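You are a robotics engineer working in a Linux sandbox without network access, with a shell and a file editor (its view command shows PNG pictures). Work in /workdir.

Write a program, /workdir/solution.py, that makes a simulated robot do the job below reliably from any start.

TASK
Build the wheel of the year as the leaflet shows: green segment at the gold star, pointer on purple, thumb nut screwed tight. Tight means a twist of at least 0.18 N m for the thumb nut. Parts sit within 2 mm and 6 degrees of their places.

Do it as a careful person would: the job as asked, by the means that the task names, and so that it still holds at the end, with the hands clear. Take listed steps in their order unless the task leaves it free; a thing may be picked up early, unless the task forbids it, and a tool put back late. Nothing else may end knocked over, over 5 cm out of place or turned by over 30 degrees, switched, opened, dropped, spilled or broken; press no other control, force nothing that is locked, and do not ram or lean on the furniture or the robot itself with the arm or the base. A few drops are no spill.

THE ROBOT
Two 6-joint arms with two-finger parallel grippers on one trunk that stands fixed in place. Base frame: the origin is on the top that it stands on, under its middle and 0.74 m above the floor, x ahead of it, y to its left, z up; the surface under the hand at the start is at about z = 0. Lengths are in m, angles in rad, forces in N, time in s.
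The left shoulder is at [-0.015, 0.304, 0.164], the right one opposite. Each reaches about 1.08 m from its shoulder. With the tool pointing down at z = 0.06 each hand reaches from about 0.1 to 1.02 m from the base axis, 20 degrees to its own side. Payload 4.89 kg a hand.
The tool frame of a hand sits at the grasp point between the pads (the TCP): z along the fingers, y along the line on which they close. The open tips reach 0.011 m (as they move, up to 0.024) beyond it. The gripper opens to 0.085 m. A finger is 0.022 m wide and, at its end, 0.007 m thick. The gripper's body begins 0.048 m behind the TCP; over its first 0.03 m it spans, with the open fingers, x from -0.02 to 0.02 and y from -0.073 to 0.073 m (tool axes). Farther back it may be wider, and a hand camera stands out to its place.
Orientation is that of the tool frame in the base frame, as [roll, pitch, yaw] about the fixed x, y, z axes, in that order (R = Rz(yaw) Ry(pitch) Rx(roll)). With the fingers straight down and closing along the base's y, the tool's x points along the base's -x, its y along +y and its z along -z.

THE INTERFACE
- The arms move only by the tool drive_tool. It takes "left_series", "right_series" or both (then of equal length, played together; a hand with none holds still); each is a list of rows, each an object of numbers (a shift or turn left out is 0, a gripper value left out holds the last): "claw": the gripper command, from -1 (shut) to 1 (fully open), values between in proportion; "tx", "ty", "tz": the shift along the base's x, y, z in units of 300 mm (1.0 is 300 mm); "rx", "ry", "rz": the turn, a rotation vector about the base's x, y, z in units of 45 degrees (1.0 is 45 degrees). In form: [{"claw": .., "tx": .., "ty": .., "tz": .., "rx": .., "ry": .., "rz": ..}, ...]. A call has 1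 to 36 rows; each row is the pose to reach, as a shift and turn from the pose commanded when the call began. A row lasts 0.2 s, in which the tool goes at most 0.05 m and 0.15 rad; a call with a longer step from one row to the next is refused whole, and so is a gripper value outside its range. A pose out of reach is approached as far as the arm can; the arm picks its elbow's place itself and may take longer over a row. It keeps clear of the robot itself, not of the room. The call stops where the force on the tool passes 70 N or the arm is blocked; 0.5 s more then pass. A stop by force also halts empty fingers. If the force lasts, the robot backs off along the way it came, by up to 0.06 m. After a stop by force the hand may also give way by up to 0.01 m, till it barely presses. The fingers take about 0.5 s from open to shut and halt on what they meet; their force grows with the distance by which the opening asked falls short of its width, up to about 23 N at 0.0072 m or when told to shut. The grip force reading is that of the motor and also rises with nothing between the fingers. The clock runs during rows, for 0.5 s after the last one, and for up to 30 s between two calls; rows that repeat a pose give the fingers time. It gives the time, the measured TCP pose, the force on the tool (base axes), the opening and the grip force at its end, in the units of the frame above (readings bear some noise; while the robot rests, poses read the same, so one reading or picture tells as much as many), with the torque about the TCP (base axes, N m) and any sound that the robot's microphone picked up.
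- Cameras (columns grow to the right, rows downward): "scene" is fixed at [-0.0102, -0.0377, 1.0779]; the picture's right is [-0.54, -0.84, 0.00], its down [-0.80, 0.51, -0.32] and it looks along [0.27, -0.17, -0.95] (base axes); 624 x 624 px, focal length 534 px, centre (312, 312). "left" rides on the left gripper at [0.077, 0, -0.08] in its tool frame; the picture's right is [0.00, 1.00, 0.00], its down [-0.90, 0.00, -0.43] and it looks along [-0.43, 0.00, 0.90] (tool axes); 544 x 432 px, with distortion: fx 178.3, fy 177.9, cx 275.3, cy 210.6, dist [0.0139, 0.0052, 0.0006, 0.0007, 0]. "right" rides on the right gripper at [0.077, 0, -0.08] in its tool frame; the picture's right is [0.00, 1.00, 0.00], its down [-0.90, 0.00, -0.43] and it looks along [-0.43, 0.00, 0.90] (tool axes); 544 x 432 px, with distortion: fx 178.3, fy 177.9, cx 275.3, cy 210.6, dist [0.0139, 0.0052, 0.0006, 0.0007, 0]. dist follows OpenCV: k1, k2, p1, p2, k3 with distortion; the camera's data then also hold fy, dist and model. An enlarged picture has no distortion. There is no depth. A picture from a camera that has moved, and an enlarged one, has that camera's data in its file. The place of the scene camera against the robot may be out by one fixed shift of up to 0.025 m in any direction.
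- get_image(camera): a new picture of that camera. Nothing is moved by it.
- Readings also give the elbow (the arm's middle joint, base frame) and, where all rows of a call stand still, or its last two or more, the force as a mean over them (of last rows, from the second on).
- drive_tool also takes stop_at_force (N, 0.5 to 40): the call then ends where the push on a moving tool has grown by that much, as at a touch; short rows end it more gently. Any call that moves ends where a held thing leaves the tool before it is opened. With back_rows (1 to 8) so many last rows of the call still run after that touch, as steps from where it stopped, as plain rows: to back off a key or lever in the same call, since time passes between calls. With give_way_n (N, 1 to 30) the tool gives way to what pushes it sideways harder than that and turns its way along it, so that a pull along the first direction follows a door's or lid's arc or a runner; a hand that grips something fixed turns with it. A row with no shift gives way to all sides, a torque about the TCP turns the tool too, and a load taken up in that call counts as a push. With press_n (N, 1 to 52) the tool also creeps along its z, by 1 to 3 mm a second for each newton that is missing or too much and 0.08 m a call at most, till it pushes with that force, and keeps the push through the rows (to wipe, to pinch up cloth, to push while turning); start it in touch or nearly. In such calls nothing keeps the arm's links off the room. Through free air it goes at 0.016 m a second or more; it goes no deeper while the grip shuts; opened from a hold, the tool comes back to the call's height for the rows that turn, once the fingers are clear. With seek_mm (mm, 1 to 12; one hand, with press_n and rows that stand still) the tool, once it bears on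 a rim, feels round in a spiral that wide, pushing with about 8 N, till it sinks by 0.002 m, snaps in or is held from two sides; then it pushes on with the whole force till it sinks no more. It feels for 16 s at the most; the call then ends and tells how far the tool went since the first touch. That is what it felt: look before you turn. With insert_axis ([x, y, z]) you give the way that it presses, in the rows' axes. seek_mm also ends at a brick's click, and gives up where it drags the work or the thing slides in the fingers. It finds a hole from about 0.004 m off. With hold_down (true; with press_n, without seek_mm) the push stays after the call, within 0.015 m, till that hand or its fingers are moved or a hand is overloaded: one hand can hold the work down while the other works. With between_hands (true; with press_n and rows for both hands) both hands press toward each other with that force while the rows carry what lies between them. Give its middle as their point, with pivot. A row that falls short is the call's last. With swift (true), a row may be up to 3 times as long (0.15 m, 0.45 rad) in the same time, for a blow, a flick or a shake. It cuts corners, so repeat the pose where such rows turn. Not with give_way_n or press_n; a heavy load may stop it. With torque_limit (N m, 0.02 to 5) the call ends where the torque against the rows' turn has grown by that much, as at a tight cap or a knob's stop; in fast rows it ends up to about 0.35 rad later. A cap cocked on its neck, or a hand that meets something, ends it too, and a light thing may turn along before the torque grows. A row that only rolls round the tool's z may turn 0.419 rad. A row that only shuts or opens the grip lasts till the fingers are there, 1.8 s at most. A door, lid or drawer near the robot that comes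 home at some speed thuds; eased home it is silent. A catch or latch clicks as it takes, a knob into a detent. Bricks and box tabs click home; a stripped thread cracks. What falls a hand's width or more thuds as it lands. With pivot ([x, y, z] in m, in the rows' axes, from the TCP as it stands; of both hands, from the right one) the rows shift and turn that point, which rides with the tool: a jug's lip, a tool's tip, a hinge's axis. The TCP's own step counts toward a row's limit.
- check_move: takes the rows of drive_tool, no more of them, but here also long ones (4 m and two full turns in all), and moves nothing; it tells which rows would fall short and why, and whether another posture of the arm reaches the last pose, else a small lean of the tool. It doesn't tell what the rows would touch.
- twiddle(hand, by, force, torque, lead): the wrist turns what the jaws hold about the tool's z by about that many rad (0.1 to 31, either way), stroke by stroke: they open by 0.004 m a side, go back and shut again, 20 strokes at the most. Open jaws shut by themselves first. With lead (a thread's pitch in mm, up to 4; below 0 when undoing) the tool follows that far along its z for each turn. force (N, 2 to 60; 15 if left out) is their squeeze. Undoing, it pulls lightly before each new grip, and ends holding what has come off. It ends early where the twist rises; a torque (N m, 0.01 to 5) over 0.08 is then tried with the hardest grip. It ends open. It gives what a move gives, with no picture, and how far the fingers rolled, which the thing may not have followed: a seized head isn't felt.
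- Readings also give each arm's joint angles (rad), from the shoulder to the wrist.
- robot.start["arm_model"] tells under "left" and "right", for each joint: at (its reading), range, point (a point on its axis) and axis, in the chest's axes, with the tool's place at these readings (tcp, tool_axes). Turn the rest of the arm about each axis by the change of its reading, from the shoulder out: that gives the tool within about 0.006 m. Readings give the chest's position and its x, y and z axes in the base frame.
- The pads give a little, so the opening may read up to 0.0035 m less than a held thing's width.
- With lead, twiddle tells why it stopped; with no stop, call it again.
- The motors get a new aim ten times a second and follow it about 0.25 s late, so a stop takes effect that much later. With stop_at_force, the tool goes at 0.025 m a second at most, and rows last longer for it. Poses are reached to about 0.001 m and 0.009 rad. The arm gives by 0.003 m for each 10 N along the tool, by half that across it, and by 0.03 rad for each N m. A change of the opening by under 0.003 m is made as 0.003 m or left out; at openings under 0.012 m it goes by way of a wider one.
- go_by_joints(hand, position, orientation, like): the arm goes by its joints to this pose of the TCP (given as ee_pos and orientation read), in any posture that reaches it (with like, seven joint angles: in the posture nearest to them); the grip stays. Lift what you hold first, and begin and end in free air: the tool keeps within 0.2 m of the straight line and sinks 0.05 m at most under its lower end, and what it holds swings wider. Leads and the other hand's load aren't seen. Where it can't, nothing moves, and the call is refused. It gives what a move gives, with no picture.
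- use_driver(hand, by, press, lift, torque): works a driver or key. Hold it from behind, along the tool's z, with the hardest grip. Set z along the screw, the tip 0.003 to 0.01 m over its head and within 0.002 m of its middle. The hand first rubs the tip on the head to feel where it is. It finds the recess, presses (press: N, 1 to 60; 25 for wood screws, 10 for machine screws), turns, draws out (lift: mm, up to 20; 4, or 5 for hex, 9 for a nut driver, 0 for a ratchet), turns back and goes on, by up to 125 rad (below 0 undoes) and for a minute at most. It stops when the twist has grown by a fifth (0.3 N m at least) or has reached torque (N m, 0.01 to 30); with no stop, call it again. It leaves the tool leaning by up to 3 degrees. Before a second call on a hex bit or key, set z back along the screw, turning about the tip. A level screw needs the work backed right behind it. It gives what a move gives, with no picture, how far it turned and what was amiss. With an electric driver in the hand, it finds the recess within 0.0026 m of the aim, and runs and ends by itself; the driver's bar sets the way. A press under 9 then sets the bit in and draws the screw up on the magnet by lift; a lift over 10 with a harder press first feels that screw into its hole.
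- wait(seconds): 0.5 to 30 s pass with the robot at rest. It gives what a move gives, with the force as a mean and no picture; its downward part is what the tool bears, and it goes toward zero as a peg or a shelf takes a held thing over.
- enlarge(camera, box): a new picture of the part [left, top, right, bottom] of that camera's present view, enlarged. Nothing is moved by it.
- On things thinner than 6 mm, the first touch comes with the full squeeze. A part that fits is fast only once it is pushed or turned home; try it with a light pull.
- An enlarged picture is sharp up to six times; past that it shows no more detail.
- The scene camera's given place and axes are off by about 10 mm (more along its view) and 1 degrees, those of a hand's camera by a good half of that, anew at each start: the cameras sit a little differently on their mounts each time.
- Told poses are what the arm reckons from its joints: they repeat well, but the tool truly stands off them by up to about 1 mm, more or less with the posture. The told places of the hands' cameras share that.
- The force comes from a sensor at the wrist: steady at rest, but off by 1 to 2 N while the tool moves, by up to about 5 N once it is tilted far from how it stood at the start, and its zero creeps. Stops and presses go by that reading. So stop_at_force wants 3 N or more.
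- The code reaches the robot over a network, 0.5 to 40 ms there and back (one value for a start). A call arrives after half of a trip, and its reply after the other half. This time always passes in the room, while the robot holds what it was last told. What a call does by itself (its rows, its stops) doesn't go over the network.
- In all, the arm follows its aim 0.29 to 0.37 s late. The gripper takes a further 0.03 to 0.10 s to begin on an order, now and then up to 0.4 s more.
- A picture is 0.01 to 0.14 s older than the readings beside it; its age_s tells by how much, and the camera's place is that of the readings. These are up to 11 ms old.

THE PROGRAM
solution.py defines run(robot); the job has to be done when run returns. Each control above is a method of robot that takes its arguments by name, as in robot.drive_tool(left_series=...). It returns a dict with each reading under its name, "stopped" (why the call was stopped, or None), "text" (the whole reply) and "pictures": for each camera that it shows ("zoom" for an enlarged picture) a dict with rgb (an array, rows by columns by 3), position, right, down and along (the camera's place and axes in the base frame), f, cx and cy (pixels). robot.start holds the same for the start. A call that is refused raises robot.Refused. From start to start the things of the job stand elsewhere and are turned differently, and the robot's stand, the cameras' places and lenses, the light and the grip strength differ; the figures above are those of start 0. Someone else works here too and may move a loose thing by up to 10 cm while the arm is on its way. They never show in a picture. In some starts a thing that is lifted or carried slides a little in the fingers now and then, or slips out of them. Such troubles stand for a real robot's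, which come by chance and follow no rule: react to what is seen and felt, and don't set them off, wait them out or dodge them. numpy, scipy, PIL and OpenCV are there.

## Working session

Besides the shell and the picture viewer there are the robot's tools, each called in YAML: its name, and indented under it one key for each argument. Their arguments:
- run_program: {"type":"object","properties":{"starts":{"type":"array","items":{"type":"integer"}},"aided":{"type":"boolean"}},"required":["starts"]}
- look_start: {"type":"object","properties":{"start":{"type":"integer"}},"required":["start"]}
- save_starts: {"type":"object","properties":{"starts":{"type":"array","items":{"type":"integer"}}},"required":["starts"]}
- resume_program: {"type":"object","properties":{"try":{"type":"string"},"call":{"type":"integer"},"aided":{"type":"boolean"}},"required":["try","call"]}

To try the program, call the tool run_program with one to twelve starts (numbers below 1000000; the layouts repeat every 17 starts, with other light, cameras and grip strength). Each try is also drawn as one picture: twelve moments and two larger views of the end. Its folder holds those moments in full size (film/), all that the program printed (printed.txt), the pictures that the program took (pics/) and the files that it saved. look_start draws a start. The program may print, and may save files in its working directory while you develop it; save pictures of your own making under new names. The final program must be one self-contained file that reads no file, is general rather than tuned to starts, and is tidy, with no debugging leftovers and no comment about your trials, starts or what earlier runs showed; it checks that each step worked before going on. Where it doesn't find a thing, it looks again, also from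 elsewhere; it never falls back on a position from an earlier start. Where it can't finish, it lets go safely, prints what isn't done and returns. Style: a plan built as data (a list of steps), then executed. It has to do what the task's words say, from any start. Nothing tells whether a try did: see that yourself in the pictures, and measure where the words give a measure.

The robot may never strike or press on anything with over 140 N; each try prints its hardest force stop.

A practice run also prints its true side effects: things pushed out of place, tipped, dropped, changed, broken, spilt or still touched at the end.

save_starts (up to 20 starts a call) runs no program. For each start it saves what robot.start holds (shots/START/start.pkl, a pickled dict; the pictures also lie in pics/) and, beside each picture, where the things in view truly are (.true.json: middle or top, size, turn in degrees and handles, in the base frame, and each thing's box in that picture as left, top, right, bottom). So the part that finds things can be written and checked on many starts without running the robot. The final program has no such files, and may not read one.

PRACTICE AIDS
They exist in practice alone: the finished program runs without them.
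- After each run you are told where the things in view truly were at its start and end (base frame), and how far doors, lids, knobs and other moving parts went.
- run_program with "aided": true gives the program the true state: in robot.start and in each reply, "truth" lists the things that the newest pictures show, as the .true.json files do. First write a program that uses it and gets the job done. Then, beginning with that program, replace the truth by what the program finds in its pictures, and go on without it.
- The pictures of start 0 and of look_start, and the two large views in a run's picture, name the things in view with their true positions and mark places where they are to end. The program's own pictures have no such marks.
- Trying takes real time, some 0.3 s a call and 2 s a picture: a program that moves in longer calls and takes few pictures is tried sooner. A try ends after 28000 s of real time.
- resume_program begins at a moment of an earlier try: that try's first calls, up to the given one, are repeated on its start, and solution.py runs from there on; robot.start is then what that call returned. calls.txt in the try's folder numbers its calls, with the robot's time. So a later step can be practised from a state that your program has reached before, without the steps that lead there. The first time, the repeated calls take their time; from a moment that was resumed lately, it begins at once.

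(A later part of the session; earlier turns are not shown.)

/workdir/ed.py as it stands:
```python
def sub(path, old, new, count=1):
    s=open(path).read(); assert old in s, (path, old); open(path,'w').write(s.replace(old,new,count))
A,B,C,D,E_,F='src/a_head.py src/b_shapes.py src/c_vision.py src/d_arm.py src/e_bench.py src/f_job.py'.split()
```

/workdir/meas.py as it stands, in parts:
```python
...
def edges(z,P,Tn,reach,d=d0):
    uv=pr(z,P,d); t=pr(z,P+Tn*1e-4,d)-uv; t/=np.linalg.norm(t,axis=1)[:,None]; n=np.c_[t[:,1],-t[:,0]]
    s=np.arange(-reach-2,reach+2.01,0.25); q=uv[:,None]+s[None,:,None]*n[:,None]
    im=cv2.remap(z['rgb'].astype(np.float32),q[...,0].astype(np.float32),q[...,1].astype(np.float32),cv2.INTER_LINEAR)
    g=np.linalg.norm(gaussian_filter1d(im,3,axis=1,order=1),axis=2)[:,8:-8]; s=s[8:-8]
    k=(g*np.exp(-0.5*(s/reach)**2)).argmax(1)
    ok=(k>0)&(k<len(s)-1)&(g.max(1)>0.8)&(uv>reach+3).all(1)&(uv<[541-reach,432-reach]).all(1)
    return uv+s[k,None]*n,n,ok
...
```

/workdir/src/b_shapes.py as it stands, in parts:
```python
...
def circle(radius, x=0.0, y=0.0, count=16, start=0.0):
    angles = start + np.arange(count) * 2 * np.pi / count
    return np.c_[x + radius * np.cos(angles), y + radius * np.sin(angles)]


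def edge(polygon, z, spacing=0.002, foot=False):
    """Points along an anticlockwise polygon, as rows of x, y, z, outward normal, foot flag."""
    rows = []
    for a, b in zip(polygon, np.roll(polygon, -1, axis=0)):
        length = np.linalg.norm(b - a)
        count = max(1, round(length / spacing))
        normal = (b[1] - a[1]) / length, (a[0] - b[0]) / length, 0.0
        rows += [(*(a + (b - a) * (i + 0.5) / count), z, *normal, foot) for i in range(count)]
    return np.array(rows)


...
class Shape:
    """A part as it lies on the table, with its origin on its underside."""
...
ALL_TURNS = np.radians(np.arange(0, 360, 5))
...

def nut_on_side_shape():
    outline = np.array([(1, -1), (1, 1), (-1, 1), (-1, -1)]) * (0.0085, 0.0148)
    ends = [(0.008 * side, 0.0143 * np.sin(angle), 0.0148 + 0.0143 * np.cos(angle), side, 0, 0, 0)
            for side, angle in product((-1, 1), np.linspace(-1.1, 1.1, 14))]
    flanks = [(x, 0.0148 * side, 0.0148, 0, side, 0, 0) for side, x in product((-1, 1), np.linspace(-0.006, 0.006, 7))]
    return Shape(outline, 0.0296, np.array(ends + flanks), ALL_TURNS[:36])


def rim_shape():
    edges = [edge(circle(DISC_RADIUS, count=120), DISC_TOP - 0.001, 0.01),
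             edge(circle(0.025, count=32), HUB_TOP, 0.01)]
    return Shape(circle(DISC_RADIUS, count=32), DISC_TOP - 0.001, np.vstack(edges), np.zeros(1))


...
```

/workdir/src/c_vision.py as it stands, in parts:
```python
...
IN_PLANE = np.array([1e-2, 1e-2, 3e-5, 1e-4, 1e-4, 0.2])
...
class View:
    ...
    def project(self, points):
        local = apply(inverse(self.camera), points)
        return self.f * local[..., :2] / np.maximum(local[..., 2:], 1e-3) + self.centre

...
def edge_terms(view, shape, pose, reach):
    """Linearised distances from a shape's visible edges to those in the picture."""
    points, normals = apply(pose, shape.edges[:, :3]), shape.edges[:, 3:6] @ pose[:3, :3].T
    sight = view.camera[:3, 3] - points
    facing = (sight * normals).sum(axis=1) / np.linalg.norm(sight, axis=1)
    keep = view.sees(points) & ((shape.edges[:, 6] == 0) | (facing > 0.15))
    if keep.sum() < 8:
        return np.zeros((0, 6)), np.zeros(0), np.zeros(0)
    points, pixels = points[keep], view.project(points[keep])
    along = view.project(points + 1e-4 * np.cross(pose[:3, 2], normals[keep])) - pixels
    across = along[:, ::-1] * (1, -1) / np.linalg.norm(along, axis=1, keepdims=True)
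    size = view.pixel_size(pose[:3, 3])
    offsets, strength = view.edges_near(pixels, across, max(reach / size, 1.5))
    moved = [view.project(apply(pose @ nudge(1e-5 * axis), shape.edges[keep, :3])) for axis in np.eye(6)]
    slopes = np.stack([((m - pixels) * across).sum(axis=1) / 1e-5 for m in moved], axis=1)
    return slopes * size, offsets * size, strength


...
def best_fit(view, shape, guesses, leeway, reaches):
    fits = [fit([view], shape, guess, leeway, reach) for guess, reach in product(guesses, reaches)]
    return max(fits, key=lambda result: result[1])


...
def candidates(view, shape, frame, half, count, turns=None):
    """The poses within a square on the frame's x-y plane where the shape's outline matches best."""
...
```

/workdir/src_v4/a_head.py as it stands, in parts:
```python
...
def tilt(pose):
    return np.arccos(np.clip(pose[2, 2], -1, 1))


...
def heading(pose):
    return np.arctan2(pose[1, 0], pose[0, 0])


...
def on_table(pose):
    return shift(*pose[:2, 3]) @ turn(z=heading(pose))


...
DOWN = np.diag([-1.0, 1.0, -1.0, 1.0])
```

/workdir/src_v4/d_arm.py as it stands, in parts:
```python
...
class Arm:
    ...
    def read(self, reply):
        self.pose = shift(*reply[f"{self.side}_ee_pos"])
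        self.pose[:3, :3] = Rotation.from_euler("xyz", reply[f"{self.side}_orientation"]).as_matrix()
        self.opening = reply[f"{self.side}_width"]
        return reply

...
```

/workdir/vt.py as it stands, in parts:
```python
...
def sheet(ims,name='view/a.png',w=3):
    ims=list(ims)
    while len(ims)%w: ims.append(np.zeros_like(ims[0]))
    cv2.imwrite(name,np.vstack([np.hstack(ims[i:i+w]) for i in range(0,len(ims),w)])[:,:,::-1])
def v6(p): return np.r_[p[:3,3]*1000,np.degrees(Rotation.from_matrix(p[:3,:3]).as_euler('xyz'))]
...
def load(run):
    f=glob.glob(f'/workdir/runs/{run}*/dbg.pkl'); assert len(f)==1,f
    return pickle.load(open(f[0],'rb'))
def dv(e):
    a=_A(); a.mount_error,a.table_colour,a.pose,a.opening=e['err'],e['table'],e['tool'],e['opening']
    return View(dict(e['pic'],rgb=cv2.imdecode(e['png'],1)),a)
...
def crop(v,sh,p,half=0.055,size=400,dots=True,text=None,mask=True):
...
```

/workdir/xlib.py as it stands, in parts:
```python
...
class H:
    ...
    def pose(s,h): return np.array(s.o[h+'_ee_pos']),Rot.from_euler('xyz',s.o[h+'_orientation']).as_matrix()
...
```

run_program:
  starts: [18,19,20,23,25,26,27,29,32]
  aided: true

```text
start 18: the program ran to its end; ended at 1010 s after 625 calls; force stops 0; side effects: none; picture: runs/020_start18/film.png
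truly, at the start (base frame, m): slate disc middle [0.259, -0.042, 0.027], turned -94.0 degrees; imbolc segment middle [0.398, 0.305, 0.008], turned 57.0 degrees; ostara segment middle [0.416, -0.394, 0.008], turned 6.0 degrees; beltane segment middle [0.169, 0.16, 0.008], turned -100.0 degrees; litha segment middle [0.301, 0.171, 0.008], turned 78.0 degrees; lammas segment middle [0.237, -0.426, 0.008], turned 110.0 degrees; mabon segment middle [0.233, 0.327, 0.008], turned 6.0 degrees; samhain segment middle [0.31, -0.288, 0.008], turned -87.0 degrees; pointer middle [0.508, 0.207, 0.005], turned 115.0 degrees; thumb nut middle [0.391, -0.244, 0.009], turned -105.0 degrees; leaflet middle [0.573, -0.085, 0.133], turned -96.0 degrees; glitter jar middle [0.46, -0.6, 0.026], turned -90.0 degrees; pigment bottle middle [0.4, -0.67, 0.061], turned -90.0 degrees; pigment bottle middle [0.32, -0.65, 0.061], turned -98.0 degrees
truly, at the end (base frame, m): slate disc middle [0.259, -0.042, 0.027], turned -94.0 degrees; yule segment middle [0.335, -0.047, 0.024], turned -94.0 degrees; imbolc segment middle [0.309, -0.1, 0.024], turned -139.0 degrees; ostara segment middle [0.253, -0.118, 0.024], turned 176.0 degrees; beltane segment middle [0.201, -0.092, 0.024], turned 131.0 degrees; litha segment middle [0.182, -0.036, 0.024], turned 86.0 degrees; lammas segment middle [0.208, 0.017, 0.024], turned 41.0 degrees; mabon segment middle [0.264, 0.035, 0.024], turned -4.0 degrees; samhain segment middle [0.317, 0.009, 0.024], turned -49.0 degrees; pointer middle [0.277, -0.026, 0.038], turned -49.0 degrees; thumb nut middle [0.386, -0.312, 0.014], turned -154.0 degrees; journal middle [0.34, 0.541, 0.009], turned -101.0 degrees; glitter jar middle [0.46, -0.6, 0.026],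 turned -90.0 degrees; pigment bottle middle [0.32, -0.65, 0.061], turned -98.0 degrees; pigment bottle middle [0.4, -0.67, 0.061], turned -90.0 degrees; leaflet middle [0.573, -0.085, 0.133], turned -96.0 degrees
mount orange - the part has slipped from the fingers
mount blue - the part has slipped from the fingers
mount pointer - the pointer part lay the wrong way up, and has been turned
mount nut - the nut part lay the wrong way up, and has been turned
mount nut - the nut part lay the wrong way up, and has been turned
mount nut - the part has slipped from the fingers
mount nut - the part was not where it had been seen
mount nut - the part was not where it had been seen
mount nut - the nut part lay the wrong way up, and has been turned
mount nut - the nut part lay the wrong way up, and has been turned
mount nut - the part was not where it had been seen
mount nut - the part was not where it had been seen
Not done: mount nut; tighten; inspect green white yellow pink orange red blue purple pointer nut
real 1601 s, 138 views

start 19: the program ran to its end; ended at 986 s after 545 calls; force stops 0; side effects: none; picture: runs/020_start19/film.png
truly, at the start (base frame, m): slate disc middle [0.341, -0.066, 0.027], turned -100.0 degrees; yule segment middle [0.108, -0.277, 0.008], turned 67.0 degrees; imbolc segment middle [0.355, 0.25, 0.008], turned -179.0 degrees; ostara segment middle [0.418, -0.439, 0.008], turned 117.0 degrees; beltane segment middle [0.142, 0.122, 0.008], turned -103.0 degrees; litha segment middle [0.299, 0.144, 0.008], turned -98.0 degrees; lammas segment middle [0.235, -0.453, 0.008], turned 106.0 degrees; mabon segment middle [0.191, 0.225, 0.008], turned 147.0 degrees; samhain segment middle [0.324, -0.273, 0.008], turned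 -151.0 degrees; pointer middle [0.471, 0.179, 0.005], turned -145.0 degrees; thumb nut middle [0.478, -0.285, 0.009], turned -129.0 degrees; leaflet middle [0.623, -0.12, 0.133], turned -91.0 degrees; glitter jar middle [0.51, -0.6, 0.026], turned -90.0 degrees; pigment bottle middle [0.45, -0.67, 0.061], turned -90.0 degrees; pigment bottle middle [0.37, -0.65, 0.061], turned -98.0 degrees
truly, at the end (base frame, m): slate disc middle [0.34, -0.067, 0.027], turned -100.0 degrees; yule segment middle [0.415, -0.081, 0.024], turned -100.0 degrees; imbolc segment middle [0.384, -0.131, 0.024], turned -145.0 degrees; ostara segment middle [0.326, -0.143, 0.024], turned 169.0 degrees; beltane segment middle [0.277, -0.111, 0.024], turned 125.0 degrees; litha segment middle [0.264, -0.054, 0.024], turned 80.0 degrees; lammas segment middle [0.296, -0.004, 0.024], turned 35.0 degrees; mabon segment middle [0.354, 0.009, 0.024], turned -10.0 degrees; samhain segment middle [0.403, -0.023, 0.024], turned -56.0 degrees; pointer middle [0.36, -0.053, 0.038], turned -55.0 degrees; thumb nut middle [0.34, -0.067, 0.051], turned -115.0 degrees; journal middle [0.39, 0.541, 0.009], turned -101.0 degrees; pigment bottle middle [0.37, -0.65, 0.061], turned -98.0 degrees; glitter jar middle [0.51, -0.6, 0.026], turned -90.0 degrees; pigment bottle middle [0.45, -0.67, 0.061], turned -90.0 degrees; leaflet middle [0.623, -0.12, 0.133], turned -91.0 degrees
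mount pointer - the pointer part lay the wrong way up, and has been turned
mount pointer - the part was not where it had been seen
mount nut - the nut part lay the wrong way up, and has been turned
mount nut - the nut part lay the wrong way up, and has been turned
mount nut - the part was not where it had been seen
mount nut - the nut part lay the wrong way up, and has been turned
The wheel is built: segments and pointer seen in place, thumb nut tight.
real 1624 s, 115 views

start 20: the program ran to its end; ended at 921 s after 517 calls; force stops 0; side effects: none; picture: runs/020_start20/film.png
truly, at the start (base frame, m): slate disc middle [0.27, 0.055, 0.027], turned -93.0 degrees; yule segment middle [0.223, -0.154, 0.008], turned 68.0 degrees; imbolc segment middle [0.376, 0.364, 0.008], turned -130.0 degrees; ostara segment middle [0.312, -0.263, 0.008], turned 38.0 degrees; beltane segment middle [0.085, 0.235, 0.008], turned 2.0 degrees; litha segment middle [0.332, 0.248, 0.008], turned -93.0 degrees; lammas segment middle [0.022, -0.193, 0.008], turned 30.0 degrees; mabon segment middle [0.171, 0.355, 0.008], turned 94.0 degrees; samhain segment middle [0.387, -0.159, 0.008], turned -80.0 degrees; pointer middle [0.483, 0.283, 0.005], turned -39.0 degrees; thumb nut middle [0.42, -0.262, 0.009], turned -60.0 degrees; leaflet middle [0.629, -0.018, 0.133], turned -106.0 degrees; glitter jar middle [0.51, -0.5, 0.026], turned -90.0 degrees
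truly, at the end (base frame, m): slate disc middle [0.269, 0.054, 0.027], turned -93.0 degrees; yule segment middle [0.346, 0.05, 0.024], turned -93.0 degrees; imbolc segment middle [0.32, -0.003, 0.024], turned -138.0 degrees; ostara segment middle [0.265, -0.023, 0.024], turned 177.0 degrees; beltane segment middle [0.212, 0.003, 0.024], turned 132.0 degrees; litha segment middle [0.192, 0.059, 0.024], turned 87.0 degrees; lammas segment middle [0.218, 0.111, 0.024], turned 42.0 degrees; mabon segment middle [0.274, 0.131, 0.024], turned -3.0 degrees; samhain segment middle [0.326, 0.106, 0.024], turned -49.0 degrees; pointer middle [0.287, 0.071, 0.038], turned -48.0 degrees; thumb nut middle [0.269, 0.054, 0.051], turned -144.0 degrees; pigment bottle middle [0.37, -0.55, 0.061], turned -98.0 degrees; pigment bottle middle [0.45, -0.57, 0.061], turned -90.0 degrees; glitter jar middle [0.51, -0.5, 0.026], turned -90.0 degrees; journal middle [0.39, 0.64, 0.009], turned -101.0 degrees
mount pink - the part was not where it had been seen
mount pointer - the pointer part lay the wrong way up, and has been turned
mount nut - the part has slipped from the fingers
mount nut - the nut part lay the wrong way up, and has been turned
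The wheel is built: segments and pointer seen in place, thumb nut tight.
real 1513 s, 110 views

start 23: the program ran to its end; ended at 920 s after 489 calls; force stops 0; side effects: none; picture: runs/020_start23/film.png
truly, at the start (base frame, m): slate disc middle [0.314, 0.083, 0.027], turned -83.0 degrees; yule segment middle [0.128, -0.148, 0.008], turned 161.0 degrees; imbolc segment middle [0.447, 0.456, 0.008], turned -52.0 degrees; ostara segment middle [0.517, -0.149, 0.008], turned 2.0 degrees; beltane segment middle [0.115, 0.26, 0.008], turned 51.0 degrees; litha segment middle [0.306, 0.292, 0.008], turned -73.0 degrees; lammas segment middle [0.133, -0.291, 0.008], turned -68.0 degrees; mabon segment middle [0.213, 0.389, 0.008], turned 20.0 degrees; samhain segment middle [0.272, -0.144, 0.008], turned 100.0 degrees; pointer middle [0.463, 0.338, 0.005], turned -174.0 degrees; thumb nut middle [0.442, -0.119, 0.009], turned -83.0 degrees; leaflet middle [0.665, 0.141, 0.133], turned -83.0 degrees; glitter jar middle [0.51, -0.45, 0.026], turned -90.0 degrees; pigment bottle middle [0.45, -0.52, 0.061], turned -90.0 degrees; pigment bottle middle [0.37, -0.5, 0.061], turned -98.0 degrees
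truly, at the end (base frame, m): slate disc middle [0.313, 0.082, 0.027], turned -83.0 degrees; yule segment middle [0.389, 0.091, 0.024], turned -83.0 degrees; imbolc segment middle [0.373, 0.034, 0.024], turned -128.0 degrees; ostara segment middle [0.322, 0.005, 0.024], turned -173.0 degrees; beltane segment middle [0.265, 0.021, 0.024], turned 142.0 degrees; litha segment middle [0.237, 0.072, 0.024], turned 97.0 degrees; lammas segment middle [0.253, 0.129, 0.024], turned 52.0 degrees; mabon segment middle [0.304, 0.158, 0.024], turned 7.0 degrees; samhain segment middle [0.36, 0.142, 0.024], turned -38.0 degrees; pointer middle [0.328, 0.101, 0.038], turned -38.0 degrees; thumb nut middle [0.313, 0.082, 0.051], turned -65.0 degrees; pigment bottle middle [0.37, -0.5, 0.061], turned -98.0 degrees; pigment bottle middle [0.45, -0.52, 0.061], turned -90.0 degrees; glitter jar middle [0.51, -0.45, 0.026], turned -90.0 degrees
mount green - the part has slipped from the fingers
mount pointer - the pointer part lay the wrong way up, and has been turned
mount nut - the part has slipped from the fingers
mount nut - the nut part lay the wrong way up, and has been turned
The wheel is built: segments and pointer seen in place, thumb nut tight.
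real 1559 s, 108 views

start 25: the program ran to its end; ended at 993 s after 550 calls; force stops 0; side effects: none; picture: runs/020_start25/film.png
truly, at the start (base frame, m): slate disc middle [0.361, 0.009, 0.027], turned -90.0 degrees; yule segment middle [0.104, -0.155, 0.008], turned -108.0 degrees; imbolc segment middle [0.383, 0.357, 0.008], turned -63.0 degrees; ostara segment middle [0.453, -0.333, 0.008], turned -150.0 degrees; beltane segment middle [0.114, 0.207, 0.008], turned 166.0 degrees; litha segment middle [0.311, 0.235, 0.008], turned -72.0 degrees; lammas segment middle [0.151, -0.31, 0.008], turned -78.0 degrees; samhain segment middle [0.367, -0.198, 0.008], turned -105.0 degrees; pointer middle [0.461, 0.246, 0.005], turned 147.0 degrees; thumb nut middle [0.452, -0.198, 0.009], turned 23.0 degrees; leaflet middle [0.675, 0.03, 0.133], turned -95.0 degrees; glitter jar middle [0.51, -0.55, 0.026], turned -90.0 degrees; pigment bottle middle [0.45, -0.62, 0.061], turned -90.0 degrees; pigment bottle middle [0.37, -0.6, 0.061], turned -98.0 degrees
truly, at the end (base frame, m): slate disc middle [0.36, 0.008, 0.027], turned -90.0 degrees; yule segment middle [0.437, 0.008, 0.024], turned -91.0 degrees; imbolc segment middle [0.414, -0.046, 0.024], turned -135.0 degrees; ostara segment middle [0.36, -0.068, 0.024], turned 179.0 degrees; beltane segment middle [0.305, -0.046, 0.024], turned 134.0 degrees; litha segment middle [0.283, 0.009, 0.024], turned 89.0 degrees; lammas segment middle [0.306, 0.063, 0.024], turned 45.0 degrees; mabon segment middle [0.361, 0.086, 0.024], turned 0.0 degrees; samhain segment middle [0.415, 0.063, 0.024], turned -45.0 degrees; pointer middle [0.378, 0.026, 0.038], turned -46.0 degrees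; thumb nut middle [0.36, 0.008, 0.051], turned 5.0 degrees; pigment bottle middle [0.37, -0.6, 0.061], turned -98.0 degrees; glitter jar middle [0.51, -0.55, 0.026], turned -90.0 degrees; pigment bottle middle [0.45, -0.62, 0.061], turned -90.0 degrees; journal middle [0.39, 0.591, 0.009], turned -101.0 degrees
mount purple - the part was not where it had been seen
mount pointer - from close by, the pointer part lies another way up
mount pointer - the pointer part lay the wrong way up, and has been turned
mount nut - the nut part lay the wrong way up, and has been turned
mount nut - the nut part lay the wrong way up, and has been turned
mount nut - the part was not where it had been seen
mount nut - the nut part lay the wrong way up, and has been turned
The wheel is built: segments and pointer seen in place, thumb nut tight.
real 1639 s, 118 views

start 26: the program ran to its end; ended at 1007 s after 565 calls; force stops 0; side effects: none; picture: runs/020_start26/film.png
truly, at the start (base frame, m): slate disc middle [0.34, -0.006, 0.027], turned -94.0 degrees; yule segment middle [0.147, -0.161, 0.008], turned -92.0 degrees; imbolc segment middle [0.33, 0.371, 0.008], turned -71.0 degrees; ostara segment middle [0.357, -0.32, 0.008], turned -73.0 degrees; beltane segment middle [0.246, 0.206, 0.008], turned 140.0 degrees; litha segment middle [0.392, 0.182, 0.008], turned -87.0 degrees; lammas segment middle [0.167, -0.278, 0.008], turned -123.0 degrees; mabon segment middle [0.116, 0.277, 0.008], turned 57.0 degrees; samhain segment middle [0.364, -0.211, 0.008], turned -81.0 degrees; pointer middle [0.51, 0.322, 0.005], turned -6.0 degrees; thumb nut middle [0.456, -0.242, 0.009], turned -59.0 degrees; leaflet middle [0.655, 0.049, 0.133], turned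 -93.0 degrees; glitter jar middle [0.51, -0.55, 0.026], turned -90.0 degrees; pigment bottle middle [0.45, -0.62, 0.061], turned -90.0 degrees; pigment bottle middle [0.37, -0.6, 0.061], turned -98.0 degrees
truly, at the end (base frame, m): slate disc middle [0.338, -0.007, 0.027], turned -94.0 degrees; yule segment middle [0.415, -0.013, 0.024], turned -93.0 degrees; imbolc segment middle [0.389, -0.065, 0.024], turned -138.0 degrees; ostara segment middle [0.334, -0.084, 0.024], turned 176.0 degrees; beltane segment middle [0.281, -0.058, 0.024], turned 131.0 degrees; litha segment middle [0.262, -0.002, 0.024], turned 86.0 degrees; lammas segment middle [0.288, 0.051, 0.024], turned 41.0 degrees; mabon segment middle [0.344, 0.07, 0.024], turned -4.0 degrees; samhain segment middle [0.396, 0.043, 0.024], turned -49.0 degrees; pointer middle [0.356, 0.009, 0.038], turned -48.0 degrees; thumb nut middle [0.338, -0.007, 0.051], turned 76.0 degrees; pigment bottle middle [0.37, -0.6, 0.061], turned -98.0 degrees; glitter jar middle [0.51, -0.55, 0.026], turned -90.0 degrees; pigment bottle middle [0.45, -0.62, 0.061], turned -90.0 degrees; journal middle [0.39, 0.591, 0.009], turned -101.0 degrees
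mount red - the part has slipped from the fingers
upset pointer - the part has slipped from the fingers
upset pointer - from close by, the pointer part lies another way up
mount pointer - the part was not where it had been seen
mount pointer - the part was not where it had been seen
mount pointer - from close by, the pointer part lies another way up
mount pointer - the pointer part lay the wrong way up, and has been turned
mount pointer - the part was not where it had been seen
mount nut - the nut part lay the wrong way up, and has been turned
mount nut - the nut part lay the wrong way up, and has been turned
mount nut - the part has slipped from the fingers
mount nut - the part has slipped from the fingers
The wheel is built: segments and pointer seen in place, thumb nut tight.
real 1763 s, 129 views

start 27: the program ran to its end; ended at 944 s after 505 calls; force stops 0; side effects: none; picture: runs/020_start27/film.png
truly, at the start (base frame, m): slate disc middle [0.287, 0.012, 0.027], turned -90.0 degrees; imbolc segment middle [0.34, 0.308, 0.008], turned 91.0 degrees; ostara segment middle [0.506, -0.283, 0.008], turned 120.0 degrees; beltane segment middle [0.257, 0.2, 0.008], turned -102.0 degrees; litha segment middle [0.341, 0.201, 0.008], turned -75.0 degrees; lammas segment middle [0.176, -0.228, 0.008], turned -129.0 degrees; samhain segment middle [0.346, -0.181, 0.008], turned -113.0 degrees; pointer middle [0.435, 0.305, 0.005], turned -28.0 degrees; thumb nut middle [0.47, -0.104, 0.009], turned -120.0 degrees; leaflet middle [0.621, -0.001, 0.133], turned -91.0 degrees; glitter jar middle [0.51, -0.55, 0.026], turned -90.0 degrees; pigment bottle middle [0.45, -0.62, 0.061], turned -90.0 degrees; pigment bottle middle [0.37,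 -0.6, 0.061], turned -98.0 degrees; journal middle [0.39, 0.59, 0.009], turned -101.0 degrees
truly, at the end (base frame, m): slate disc middle [0.286, 0.011, 0.027], turned -90.0 degrees; yule segment middle [0.363, 0.011, 0.024], turned -90.0 degrees; imbolc segment middle [0.34, -0.044, 0.024], turned -135.0 degrees; ostara segment middle [0.286, -0.066, 0.024], turned 180.0 degrees; beltane segment middle [0.231, -0.043, 0.024], turned 135.0 degrees; litha segment middle [0.209, 0.011, 0.024], turned 90.0 degrees; lammas segment middle [0.231, 0.065, 0.024], turned 45.0 degrees; mabon segment middle [0.286, 0.088, 0.024], turned 0.0 degrees; samhain segment middle [0.34, 0.065, 0.024], turned -45.0 degrees; pointer middle [0.303, 0.028, 0.038], turned -45.0 degrees; thumb nut middle [0.286, 0.011, 0.051], turned -113.0 degrees; pigment bottle middle [0.37, -0.6, 0.061], turned -98.0 degrees; glitter jar middle [0.51, -0.55, 0.026], turned -90.0 degrees; pigment bottle middle [0.45, -0.62, 0.061], turned -90.0 degrees; journal middle [0.39, 0.59, 0.009], turned -101.0 degrees
mount pointer - the pointer part lay the wrong way up, and has been turned
mount nut - the nut part lay the wrong way up, and has been turned
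mount nut - the nut part lay the wrong way up, and has been turned
mount nut - the nut part lay the wrong way up, and has been turned
mount nut - from close by, the nut part lies another way up
The wheel is built: segments and pointer seen in place, thumb nut tight.
real 1655 s, 113 views

start 29: the program ran to its end; ended at 942 s after 487 calls; force stops 0; side effects: none; picture: runs/020_start29/film.png
truly, at the start (base frame, m): slate disc middle [0.275, -0.02, 0.027], turned -80.0 degrees; yule segment middle [0.199, -0.26, 0.008], turned 105.0 degrees; imbolc segment middle [0.424, 0.329, 0.008], turned -84.0 degrees; ostara segment middle [0.417, -0.345, 0.008], turned 60.0 degrees; litha segment middle [0.341, 0.247, 0.008], turned -91.0 degrees; lammas segment middle [0.299, -0.354, 0.008], turned -166.0 degrees; mabon segment middle [0.186, 0.241, 0.008], turned -159.0 degrees; samhain segment middle [0.304, -0.234, 0.008], turned -31.0 degrees; pointer middle [0.519, 0.19, 0.005], turned -112.0 degrees; thumb nut middle [0.419, -0.204, 0.009], turned -35.0 degrees; leaflet middle [0.606, -0.078, 0.133], turned -87.0 degrees; glitter jar middle [0.51, -0.55, 0.026], turned -90.0 degrees; pigment bottle middle [0.45, -0.62, 0.061], turned -90.0 degrees; pigment bottle middle [0.37, -0.6, 0.061], turned -98.0 degrees
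truly, at the end (base frame, m): slate disc middle [0.275, -0.02, 0.027], turned -80.0 degrees; yule segment middle [0.35, -0.007, 0.024], turned -80.0 degrees; imbolc segment middle [0.338, -0.064, 0.024], turned -125.0 degrees; ostara segment middle [0.288, -0.096, 0.024], turned -169.0 degrees; beltane segment middle [0.231, -0.084, 0.024], turned 145.0 degrees; litha segment middle [0.199, -0.034, 0.024], turned 100.0 degrees; lammas segment middle [0.211, 0.024, 0.024], turned 55.0 degrees; mabon segment middle [0.261, 0.056, 0.024], turned 10.0 degrees; samhain segment middle [0.319, 0.043, 0.024], turned -35.0 degrees; pointer middle [0.289, -0.001, 0.038], turned -36.0 degrees; thumb nut middle [0.275, -0.02, 0.051], turned -12.0 degrees; pigment bottle middle [0.37, -0.6, 0.061], turned -98.0 degrees; glitter jar middle [0.51, -0.55, 0.026], turned -90.0 degrees; pigment bottle middle [0.45, -0.62, 0.061], turned -90.0 degrees; journal middle [0.39, 0.591, 0.009], turned -101.0 degrees
mount pointer - the pointer part lay the wrong way up, and has been turned
mount nut - the nut part lay the wrong way up, and has been turned
mount nut - the nut part lay the wrong way up, and has been turned
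mount nut - the nut part lay the wrong way up, and has been turned
The wheel is built: segments and pointer seen in place, thumb nut tight.
real 1630 s, 107 views

start 32: the program ran to its end; ended at 1337 s after 831 calls; force stops 0; side effects: none; picture: runs/020_start32/film.png
truly, at the start (base frame, m): slate disc middle [0.227, 0.002, 0.027], turned -97.0 degrees; imbolc segment middle [0.282, 0.349, 0.008], turned -126.0 degrees; ostara segment middle [0.272, -0.311, 0.008], turned -112.0 degrees; litha segment middle [0.247, 0.233, 0.008], turned -71.0 degrees; lammas segment middle [0.019, -0.29, 0.008], turned 173.0 degrees; mabon segment middle [0.027, 0.292, 0.008], turned -25.0 degrees; samhain segment middle [0.278, -0.199, 0.008], turned -93.0 degrees; pointer middle [0.515, 0.228, 0.005], turned 3.0 degrees; thumb nut middle [0.357, -0.19, 0.009], turned -79.0 degrees; leaflet middle [0.533, -0.081, 0.133], turned -98.0 degrees
truly, at the end (base frame, m): slate disc middle [0.226, 0.001, 0.027], turned -97.0 degrees; yule segment middle [0.303, -0.008, 0.024], turned -97.0 degrees; imbolc segment middle [0.273, -0.059, 0.024], turned -142.0 degrees; ostara segment middle [0.217, -0.076, 0.024], turned 173.0 degrees; beltane segment middle [0.166, -0.046, 0.024], turned 128.0 degrees; litha segment middle [0.15, 0.01, 0.024], turned 82.0 degrees; lammas segment middle [0.179, 0.062, 0.024], turned 38.0 degrees; mabon segment middle [0.236, 0.077, 0.024], turned -8.0 degrees; samhain segment middle [0.287, 0.048, 0.024], turned -52.0 degrees; pointer middle [0.246, 0.016, 0.038], turned -53.0 degrees; thumb nut middle [0.226, 0.001, 0.051], turned -39.0 degrees; glitter jar middle [0.41, -0.55, 0.026], turned -90.0 degrees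; pigment bottle middle [0.35, -0.62, 0.061], turned -90.0 degrees; pigment bottle middle [0.27, -0.6, 0.061], turned -98.0 degrees; journal middle [0.29, 0.591, 0.009], turned -101.0 degrees; leaflet middle [0.533, -0.081, 0.133], turned -98.0 degrees
mount yellow - the part has slipped from the fingers
mount blue - the part was not where it had been seen
upset pointer - the part has slipped from the fingers
mount pointer - from close by, the pointer part lies another way up
mount pointer - the pointer part lay the wrong way up, and has been turned
upset nut - the part has slipped from the fingers
upset nut - the part has slipped from the fingers
mount nut - the nut part lay the wrong way up, and has been turned
mount nut - the nut part lay the wrong way up, and has been turned
mount nut - the part was not where it had been seen
mount nut - the part was not where it had been seen
mount nut - the part was not where it had been seen
mount nut - the part was not where it had been seen
mount nut - the part has slipped from the fingers
mount nut - the nut part lay the wrong way up, and has been turned
The wheel is built: segments and pointer seen in place, thumb nut tight.
real 2245 s, 160 views
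```

```bash
cd /workdir && cat > t21.py <<'EOF'
from vt import *
ims=[]
for f in sorted(glob.glob('runs/020_*/dbg.pkl')):
  L=pickle.load(open(f,'rb'))['log']
  for i,e in enumerate(L):
    if e['tag']!='check_place': continue
    fs=e['fits']
    if not fs or fs[0][0]=='SEGMENT': continue
    nm='pointer' if fs[0][0]=='POINTER' else 'thumb nut'; t=e['truth'][nm]
    b=max(fs,key=lambda x:x[3]+eval(x[0]).credit)
    lie={'POINTER':0,'NUT':0,'POINTER_OVER':180,'NUT_OVER':180,'NUT_ON_SIDE':90}[b[0]]
    if b[3]<0.6 or abs(lie-t['tilt'])>45:
        print(f[5:17],i,'z%.0f'%(e['tool'][2,3]*1000),'lean',round(np.degrees(tilt(e['tool']@DOWN))),nm,'tilt',t['tilt'],t['centre'],t['yaw'],' '.join(f'{x[3]:.2f}' for x in fs),'guess',v6(b[1]), v6(b[2])[[0,1,5]])
        ims.append(crop(dv(e),eval(b[0]),b[2],half=0.04,size=260,mask=False,text=f"{f[14:16]}/{i} t{t['tilt']} "+' '.join(f'{x[3]:.2f}' for x in fs)))
sheet(ims[:25],w=5)
EOF
python3 t21.py
```

```text
020_start18/ 110 z89 lean 57 thumb nut tilt 90 [0.387, -0.313, 0.014] -155.0 0.38 0.48 0.48 guess [ 386.38 -313.13    0.      0.      0.    -64.92] [ 387.06 -311.85  -64.92]
020_start18/ 113 z90 lean 0 thumb nut tilt 90 [0.387, -0.313, 0.014] -155.0 0.33 0.35 0.60 guess [ 387.5  -312.82    0.      0.      0.    115.54] [ 387.19 -312.76  115.45]
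020_start18/ 129 z91 lean 0 thumb nut tilt 90 [0.384, -0.313, 0.014] 25.0 0.29 0.27 0.48 guess [ 385.17 -312.17    0.      0.      0.    115.21] [ 385.91 -311.31  120.08]
020_start18/ 135 z60 lean 57 thumb nut tilt 90 [0.386, -0.312, 0.014] -154.0 0.39 0.43 0.57 guess [ 385.34 -312.64   -0.     -0.     -0.    -64.38] [ 387.   -311.52  -62.59]
020_start19/ 71 z40 lean 0 pointer tilt 0 [0.514, 0.223, 0.005] -27.0 0.04 0.03 guess [448.   165.76  -0.     0.     0.    65.  ] [448.69 165.3   65.5 ]
020_start19/ 96 z92 lean 0 thumb nut tilt 90 [0.439, -0.35, 0.014] -160.0 0.39 0.52 0.60 guess [ 443.21 -348.16    0.      0.      0.    109.97] [ 441.01 -347.62  115.56]
020_start25/ 101 z90 lean 0 thumb nut tilt 90 [0.485, -0.265, 0.014] 25.0 0.38 0.32 0.45 guess [ 488.51 -262.89    0.      0.      0.    114.91] [ 487.81 -262.19  121.01]
020_start26/ 72 z39 lean 8 pointer tilt 180 [0.53, 0.18, 0.005] -1.0 0.71 0.58 guess [530.69 203.77  -0.92   8.02  -1.43 -91.51] [530.61 204.22 -91.76]
020_start26/ 76 z37 lean 11 pointer tilt 180 [0.53, 0.18, 0.005] -1.0 0.62 0.51 guess [531.17 203.21  -2.81  10.51  -2.28 -91.72] [531.15 202.66 -91.86]
020_start26/ 87 z88 lean 5 pointer tilt 0 [0.482, 0.239, 0.005] -30.0 0.59 0.53 guess [469.63 217.23  -2.34  -5.07  -1.2   60.01] [470.39 217.95  60.32]
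020_start32/ 124 z91 lean 0 thumb nut tilt 90 [0.328, -0.282, 0.014] -160.0 0.43 0.36 0.55 guess [ 329.16 -281.3     0.      0.      0.    109.79] [ 329.33 -279.11  113.78]
020_start32/ 128 z59 lean 6 thumb nut tilt 90 [0.328, -0.282, 0.014] -160.0 0.50 0.45 0.60 guess [ 328.58 -280.95   -1.56   -6.38   -0.31  107.62] [ 328.86 -280.28  105.49]
020_start32/ 134 z90 lean 57 thumb nut tilt 90 [0.333, -0.279, 0.014] 19.0 0.42 0.42 0.55 guess [ 329.29 -281.49    0.      0.      0.    -70.09] [ 330.55 -278.19  -72.25]
020_start32/ 137 z90 lean 6 thumb nut tilt 90 [0.333, -0.279, 0.014] 19.0 0.45 0.45 0.60 guess [ 333.27 -277.33   -0.14   -6.23   -0.31  110.34] [ 333.37 -277.92  114.13]
```

View /workdir/view/a.png

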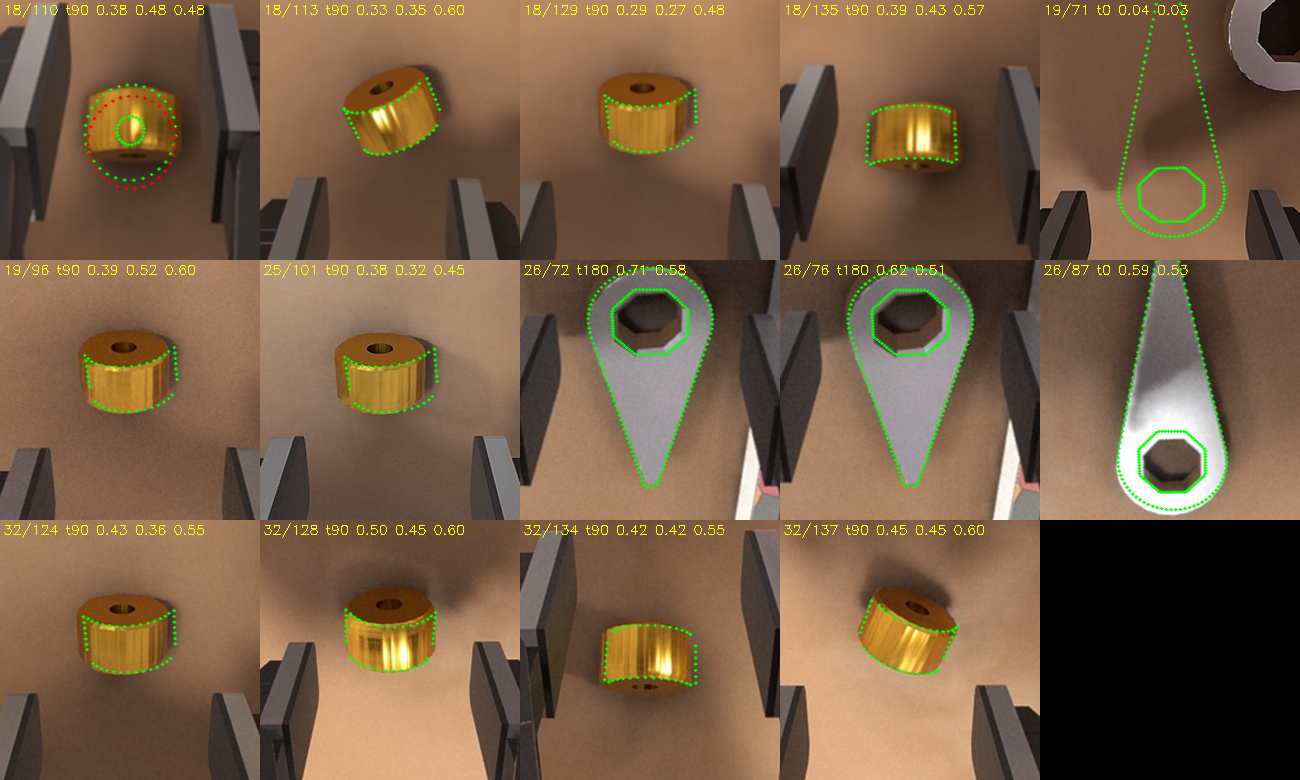

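```bash
cd /workdir && cp -r src src_v5 && cat > e_tmp.py <<'EOF'
from ed import *
sub(B,'''    """Points along an anticlockwise polygon, as rows of x, y, z, outward normal, foot flag."""
    rows = []
    for a, b in zip(polygon, np.roll(polygon, -1, axis=0)):
        length = np.linalg.norm(b - a)
        count = max(1, round(length / spacing))
        normal = (b[1] - a[1]) / length, (a[0] - b[0]) / length, 0.0
        rows += [(*(a + (b - a) * (i + 0.5) / count), z, *normal, foot) for i in range(count)]
''','''    """Points along an anticlockwise polygon, as rows of place, outward normal, foot flag and direction.

    The edge at a thing's foot is only seen where its normal faces the camera.
    """
    rows = []
    for a, b in zip(polygon, np.roll(polygon, -1, axis=0)):
        length = np.linalg.norm(b - a)
        count = max(1, round(length / spacing))
        x, y = (b - a) / length
        rows += [(*(a + (b - a) * (i + 0.5) / count), z, y, -x, 0, foot, x, y, 0) for i in range(count)]
''')
sub(C,'''    along = view.project(points + 1e-4 * np.cross(pose[:3, 2], normals[keep])) - pixels
''','''    along = view.project(points + 1e-4 * shape.edges[keep, 7:] @ pose[:3, :3].T) - pixels
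''')
s=open(B).read(); a=s.index('def nut_on_side_shape'); b=s.index('def rim_shape')
open(B,'w').write(s[:a]+'''def nut_on_side_shape(radius=0.014, end=0.0083, count=32, flank=3, bore=16):
    outline = np.array([(1, -1), (1, 1), (-1, 1), (-1, -1)]) * (0.0085, 0.0148)
    rows = [(x, 0.0148 * side, 0.0148, 0, side, 0, 0, 1, 0, 0) for side, x in product((-1, 1), np.linspace(-0.005, 0.005, flank))]
    for side, (r, n) in product((-1, 1), ((radius, count), (0.0042, bore))):
        for y, z in circle(1.0, count=n):
            if r * z > -0.008:
                rows.append((end * side, r * y, 0.0148 + r * z, side, 0, 0, r * z < 0.006, 0, z, -y))
    return Shape(outline, 0.0296, np.array(rows), ALL_TURNS[:36])


'''+s[b:])
EOF
python3 e_tmp.py && rm e_tmp.py && cat > t22.py <<'EOF'
from vt import *
import os
data=[]
for f in sorted(glob.glob('runs/0[12][09]_*/dbg.pkl')):
  if f[5:8] not in ('019','020'): continue
  L=pickle.load(open(f,'rb'))['log']
  for i,e in enumerate(L):
    if e['tag']!='check_place' or not e['fits'] or e['fits'][0][0]!='NUT': continue
    t=e['truth']['thumb nut']
    data.append((dv(e),e['fits'][0][1],t,[x[3] for x in e['fits']],f[5:17],i))
side=np.array([abs(d[2]['tilt']-90)<20 for d in data]); print(len(data),side.sum())
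def ev(sh,show=False):
    qs=[];es=[];ims=[]
    for d in data:
        g=d[1]; g=on_table(g)
        guesses=[g,*candidates(d[0],sh,g,0.02,2,np.radians(np.arange(-20,21,5)))]
        p,q=best_fit(d[0],sh,guesses,IN_PLANE,(0.002,0.004)); qs.append(q)
        es.append((np.linalg.norm(p[:2,3]-d[2]['centre'][:2])*1000, abs((np.degrees(heading(p))-d[2]['yaw'])%180-90)))
        if show and abs(d[2]['tilt']-90)<20: ims.append((q,crop(d[0],sh,p,half=0.03,size=260,mask=False,text=f'{d[4]}/{d[5]} {q:.2f}')))
    qs=np.array(qs); es=np.array(es)
    mar=qs-np.array([max(d[3][:2]) for d in data])
    print('side q',np.percentile(qs[side],[0,5,25,50]),'margin',np.sort(mar[side])[:3],'err',np.percentile(es[side],[50,95,100],axis=0).T.ravel(),'| standing max',qs[~side].max().round(2), mar[~side].max().round(2),flush=True)
    if show: sheet([im for q,im in sorted(ims,key=lambda x:x[0])][:15],w=5)
if __name__=='__main__':
  for kw in (dict(),dict(flank=0),dict(radius=0.0143,end=0.008),dict(radius=0.0137,end=0.0085),dict(radius=0.014,end=0.0085,bore=24),dict(radius=0.0143,end=0.0083)):
    print(kw,end=' '); ev(nut_on_side_shape(**kw),show=not kw)
EOF
python3 t22.py
```

```text
236 112
{} side q [0.41 0.59 0.73 0.82] margin [-0.19 -0.02  0.12] err [ 1.05  2.42 10.59  0.75  3.88  6.17] | standing max 0.54 -0.3
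{'flank': 0} side q [0.6  0.73 0.78 0.85] margin [0.14 0.15 0.2 ] err [1.07 1.93 3.31 0.75 4.07 4.55] | standing max 0.55 -0.3
{'radius': 0.0143, 'end': 0.008} side q [0.45 0.56 0.64 0.71] margin [-0.15 -0.02  0.02] err [ 1.14  2.83 11.81  1.43  5.42  6.41] | standing max 0.57 -0.3
{'radius': 0.0137, 'end': 0.0085} side q [0.54 0.69 0.78 0.82] margin [0.08 0.11 0.16] err [0.92 2.11 4.07 0.58 2.44 4.18] | standing max 0.61 -0.26
{'radius': 0.014, 'end': 0.0085, 'bore': 24} side q [0.39 0.62 0.72 0.78] margin [-0.21  0.06  0.06] err [0.96 2.68 6.08 0.66 3.96 6.06] | standing max 0.57 -0.25
{'radius': 0.0143, 'end': 0.0083} side q [0.57 0.62 0.71 0.75] margin [0.02 0.09 0.11] err [ 1.04  2.5  11.81  1.32  4.44  5.56] | standing max 0.54 -0.37
```

View /workdir/view/a.png

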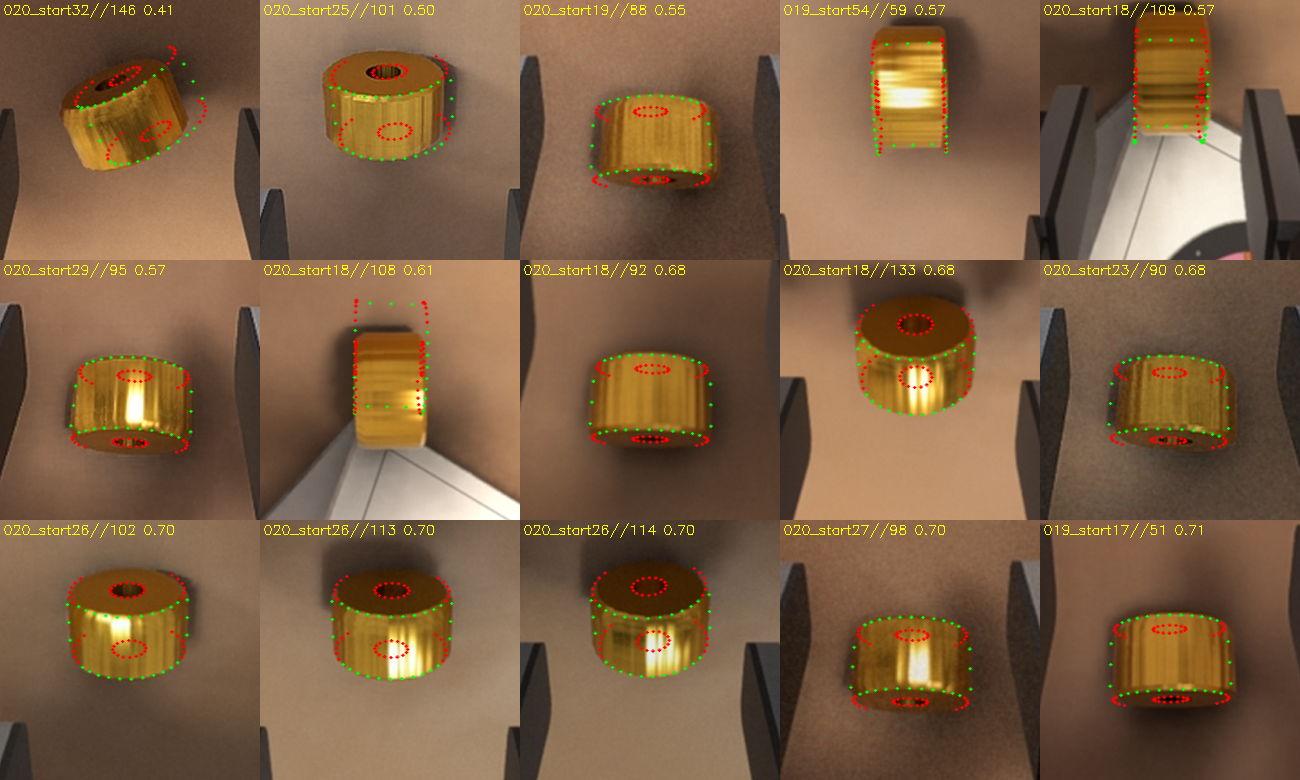

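```bash
cd /workdir && cat > t22b.py <<'EOF'
from t22 import *
for kw in (dict(flank=0,radius=0.0137,end=0.0085),dict(flank=0,radius=0.0138,end=0.0084),dict(flank=0,radius=0.0135,end=0.0085),dict(flank=0,radius=0.0137,end=0.0085,count=48,bore=20)):
    print(kw,end=' '); ev(nut_on_side_shape(**kw))
EOF
python3 t22b.py; nproc
```

```text
236 112
{'flank': 0, 'radius': 0.0137, 'end': 0.0085} side q [0.62 0.74 0.8  0.84] margin [0.14 0.2  0.21] err [0.89 2.14 3.78 0.62 2.4  3.32] | standing max 0.55 -0.28
{'flank': 0, 'radius': 0.0138, 'end': 0.0084} side q [0.66 0.76 0.8  0.86] margin [0.16 0.22 0.25] err [0.91 1.88 2.77 0.56 3.41 3.84] | standing max 0.59 -0.26
{'flank': 0, 'radius': 0.0135, 'end': 0.0085} side q [0.68 0.76 0.84 0.88] margin [0.15 0.2  0.21] err [0.85 2.09 2.97 0.5  1.53 2.24] | standing max 0.64 -0.22
{'flank': 0, 'radius': 0.0137, 'end': 0.0085, 'count': 48, 'bore': 20} side q [0.64 0.73 0.79 0.83] margin [0.16 0.17 0.2 ] err [0.84 2.17 2.94 0.53 2.95 3.56] | standing max 0.59 -0.24
2
```

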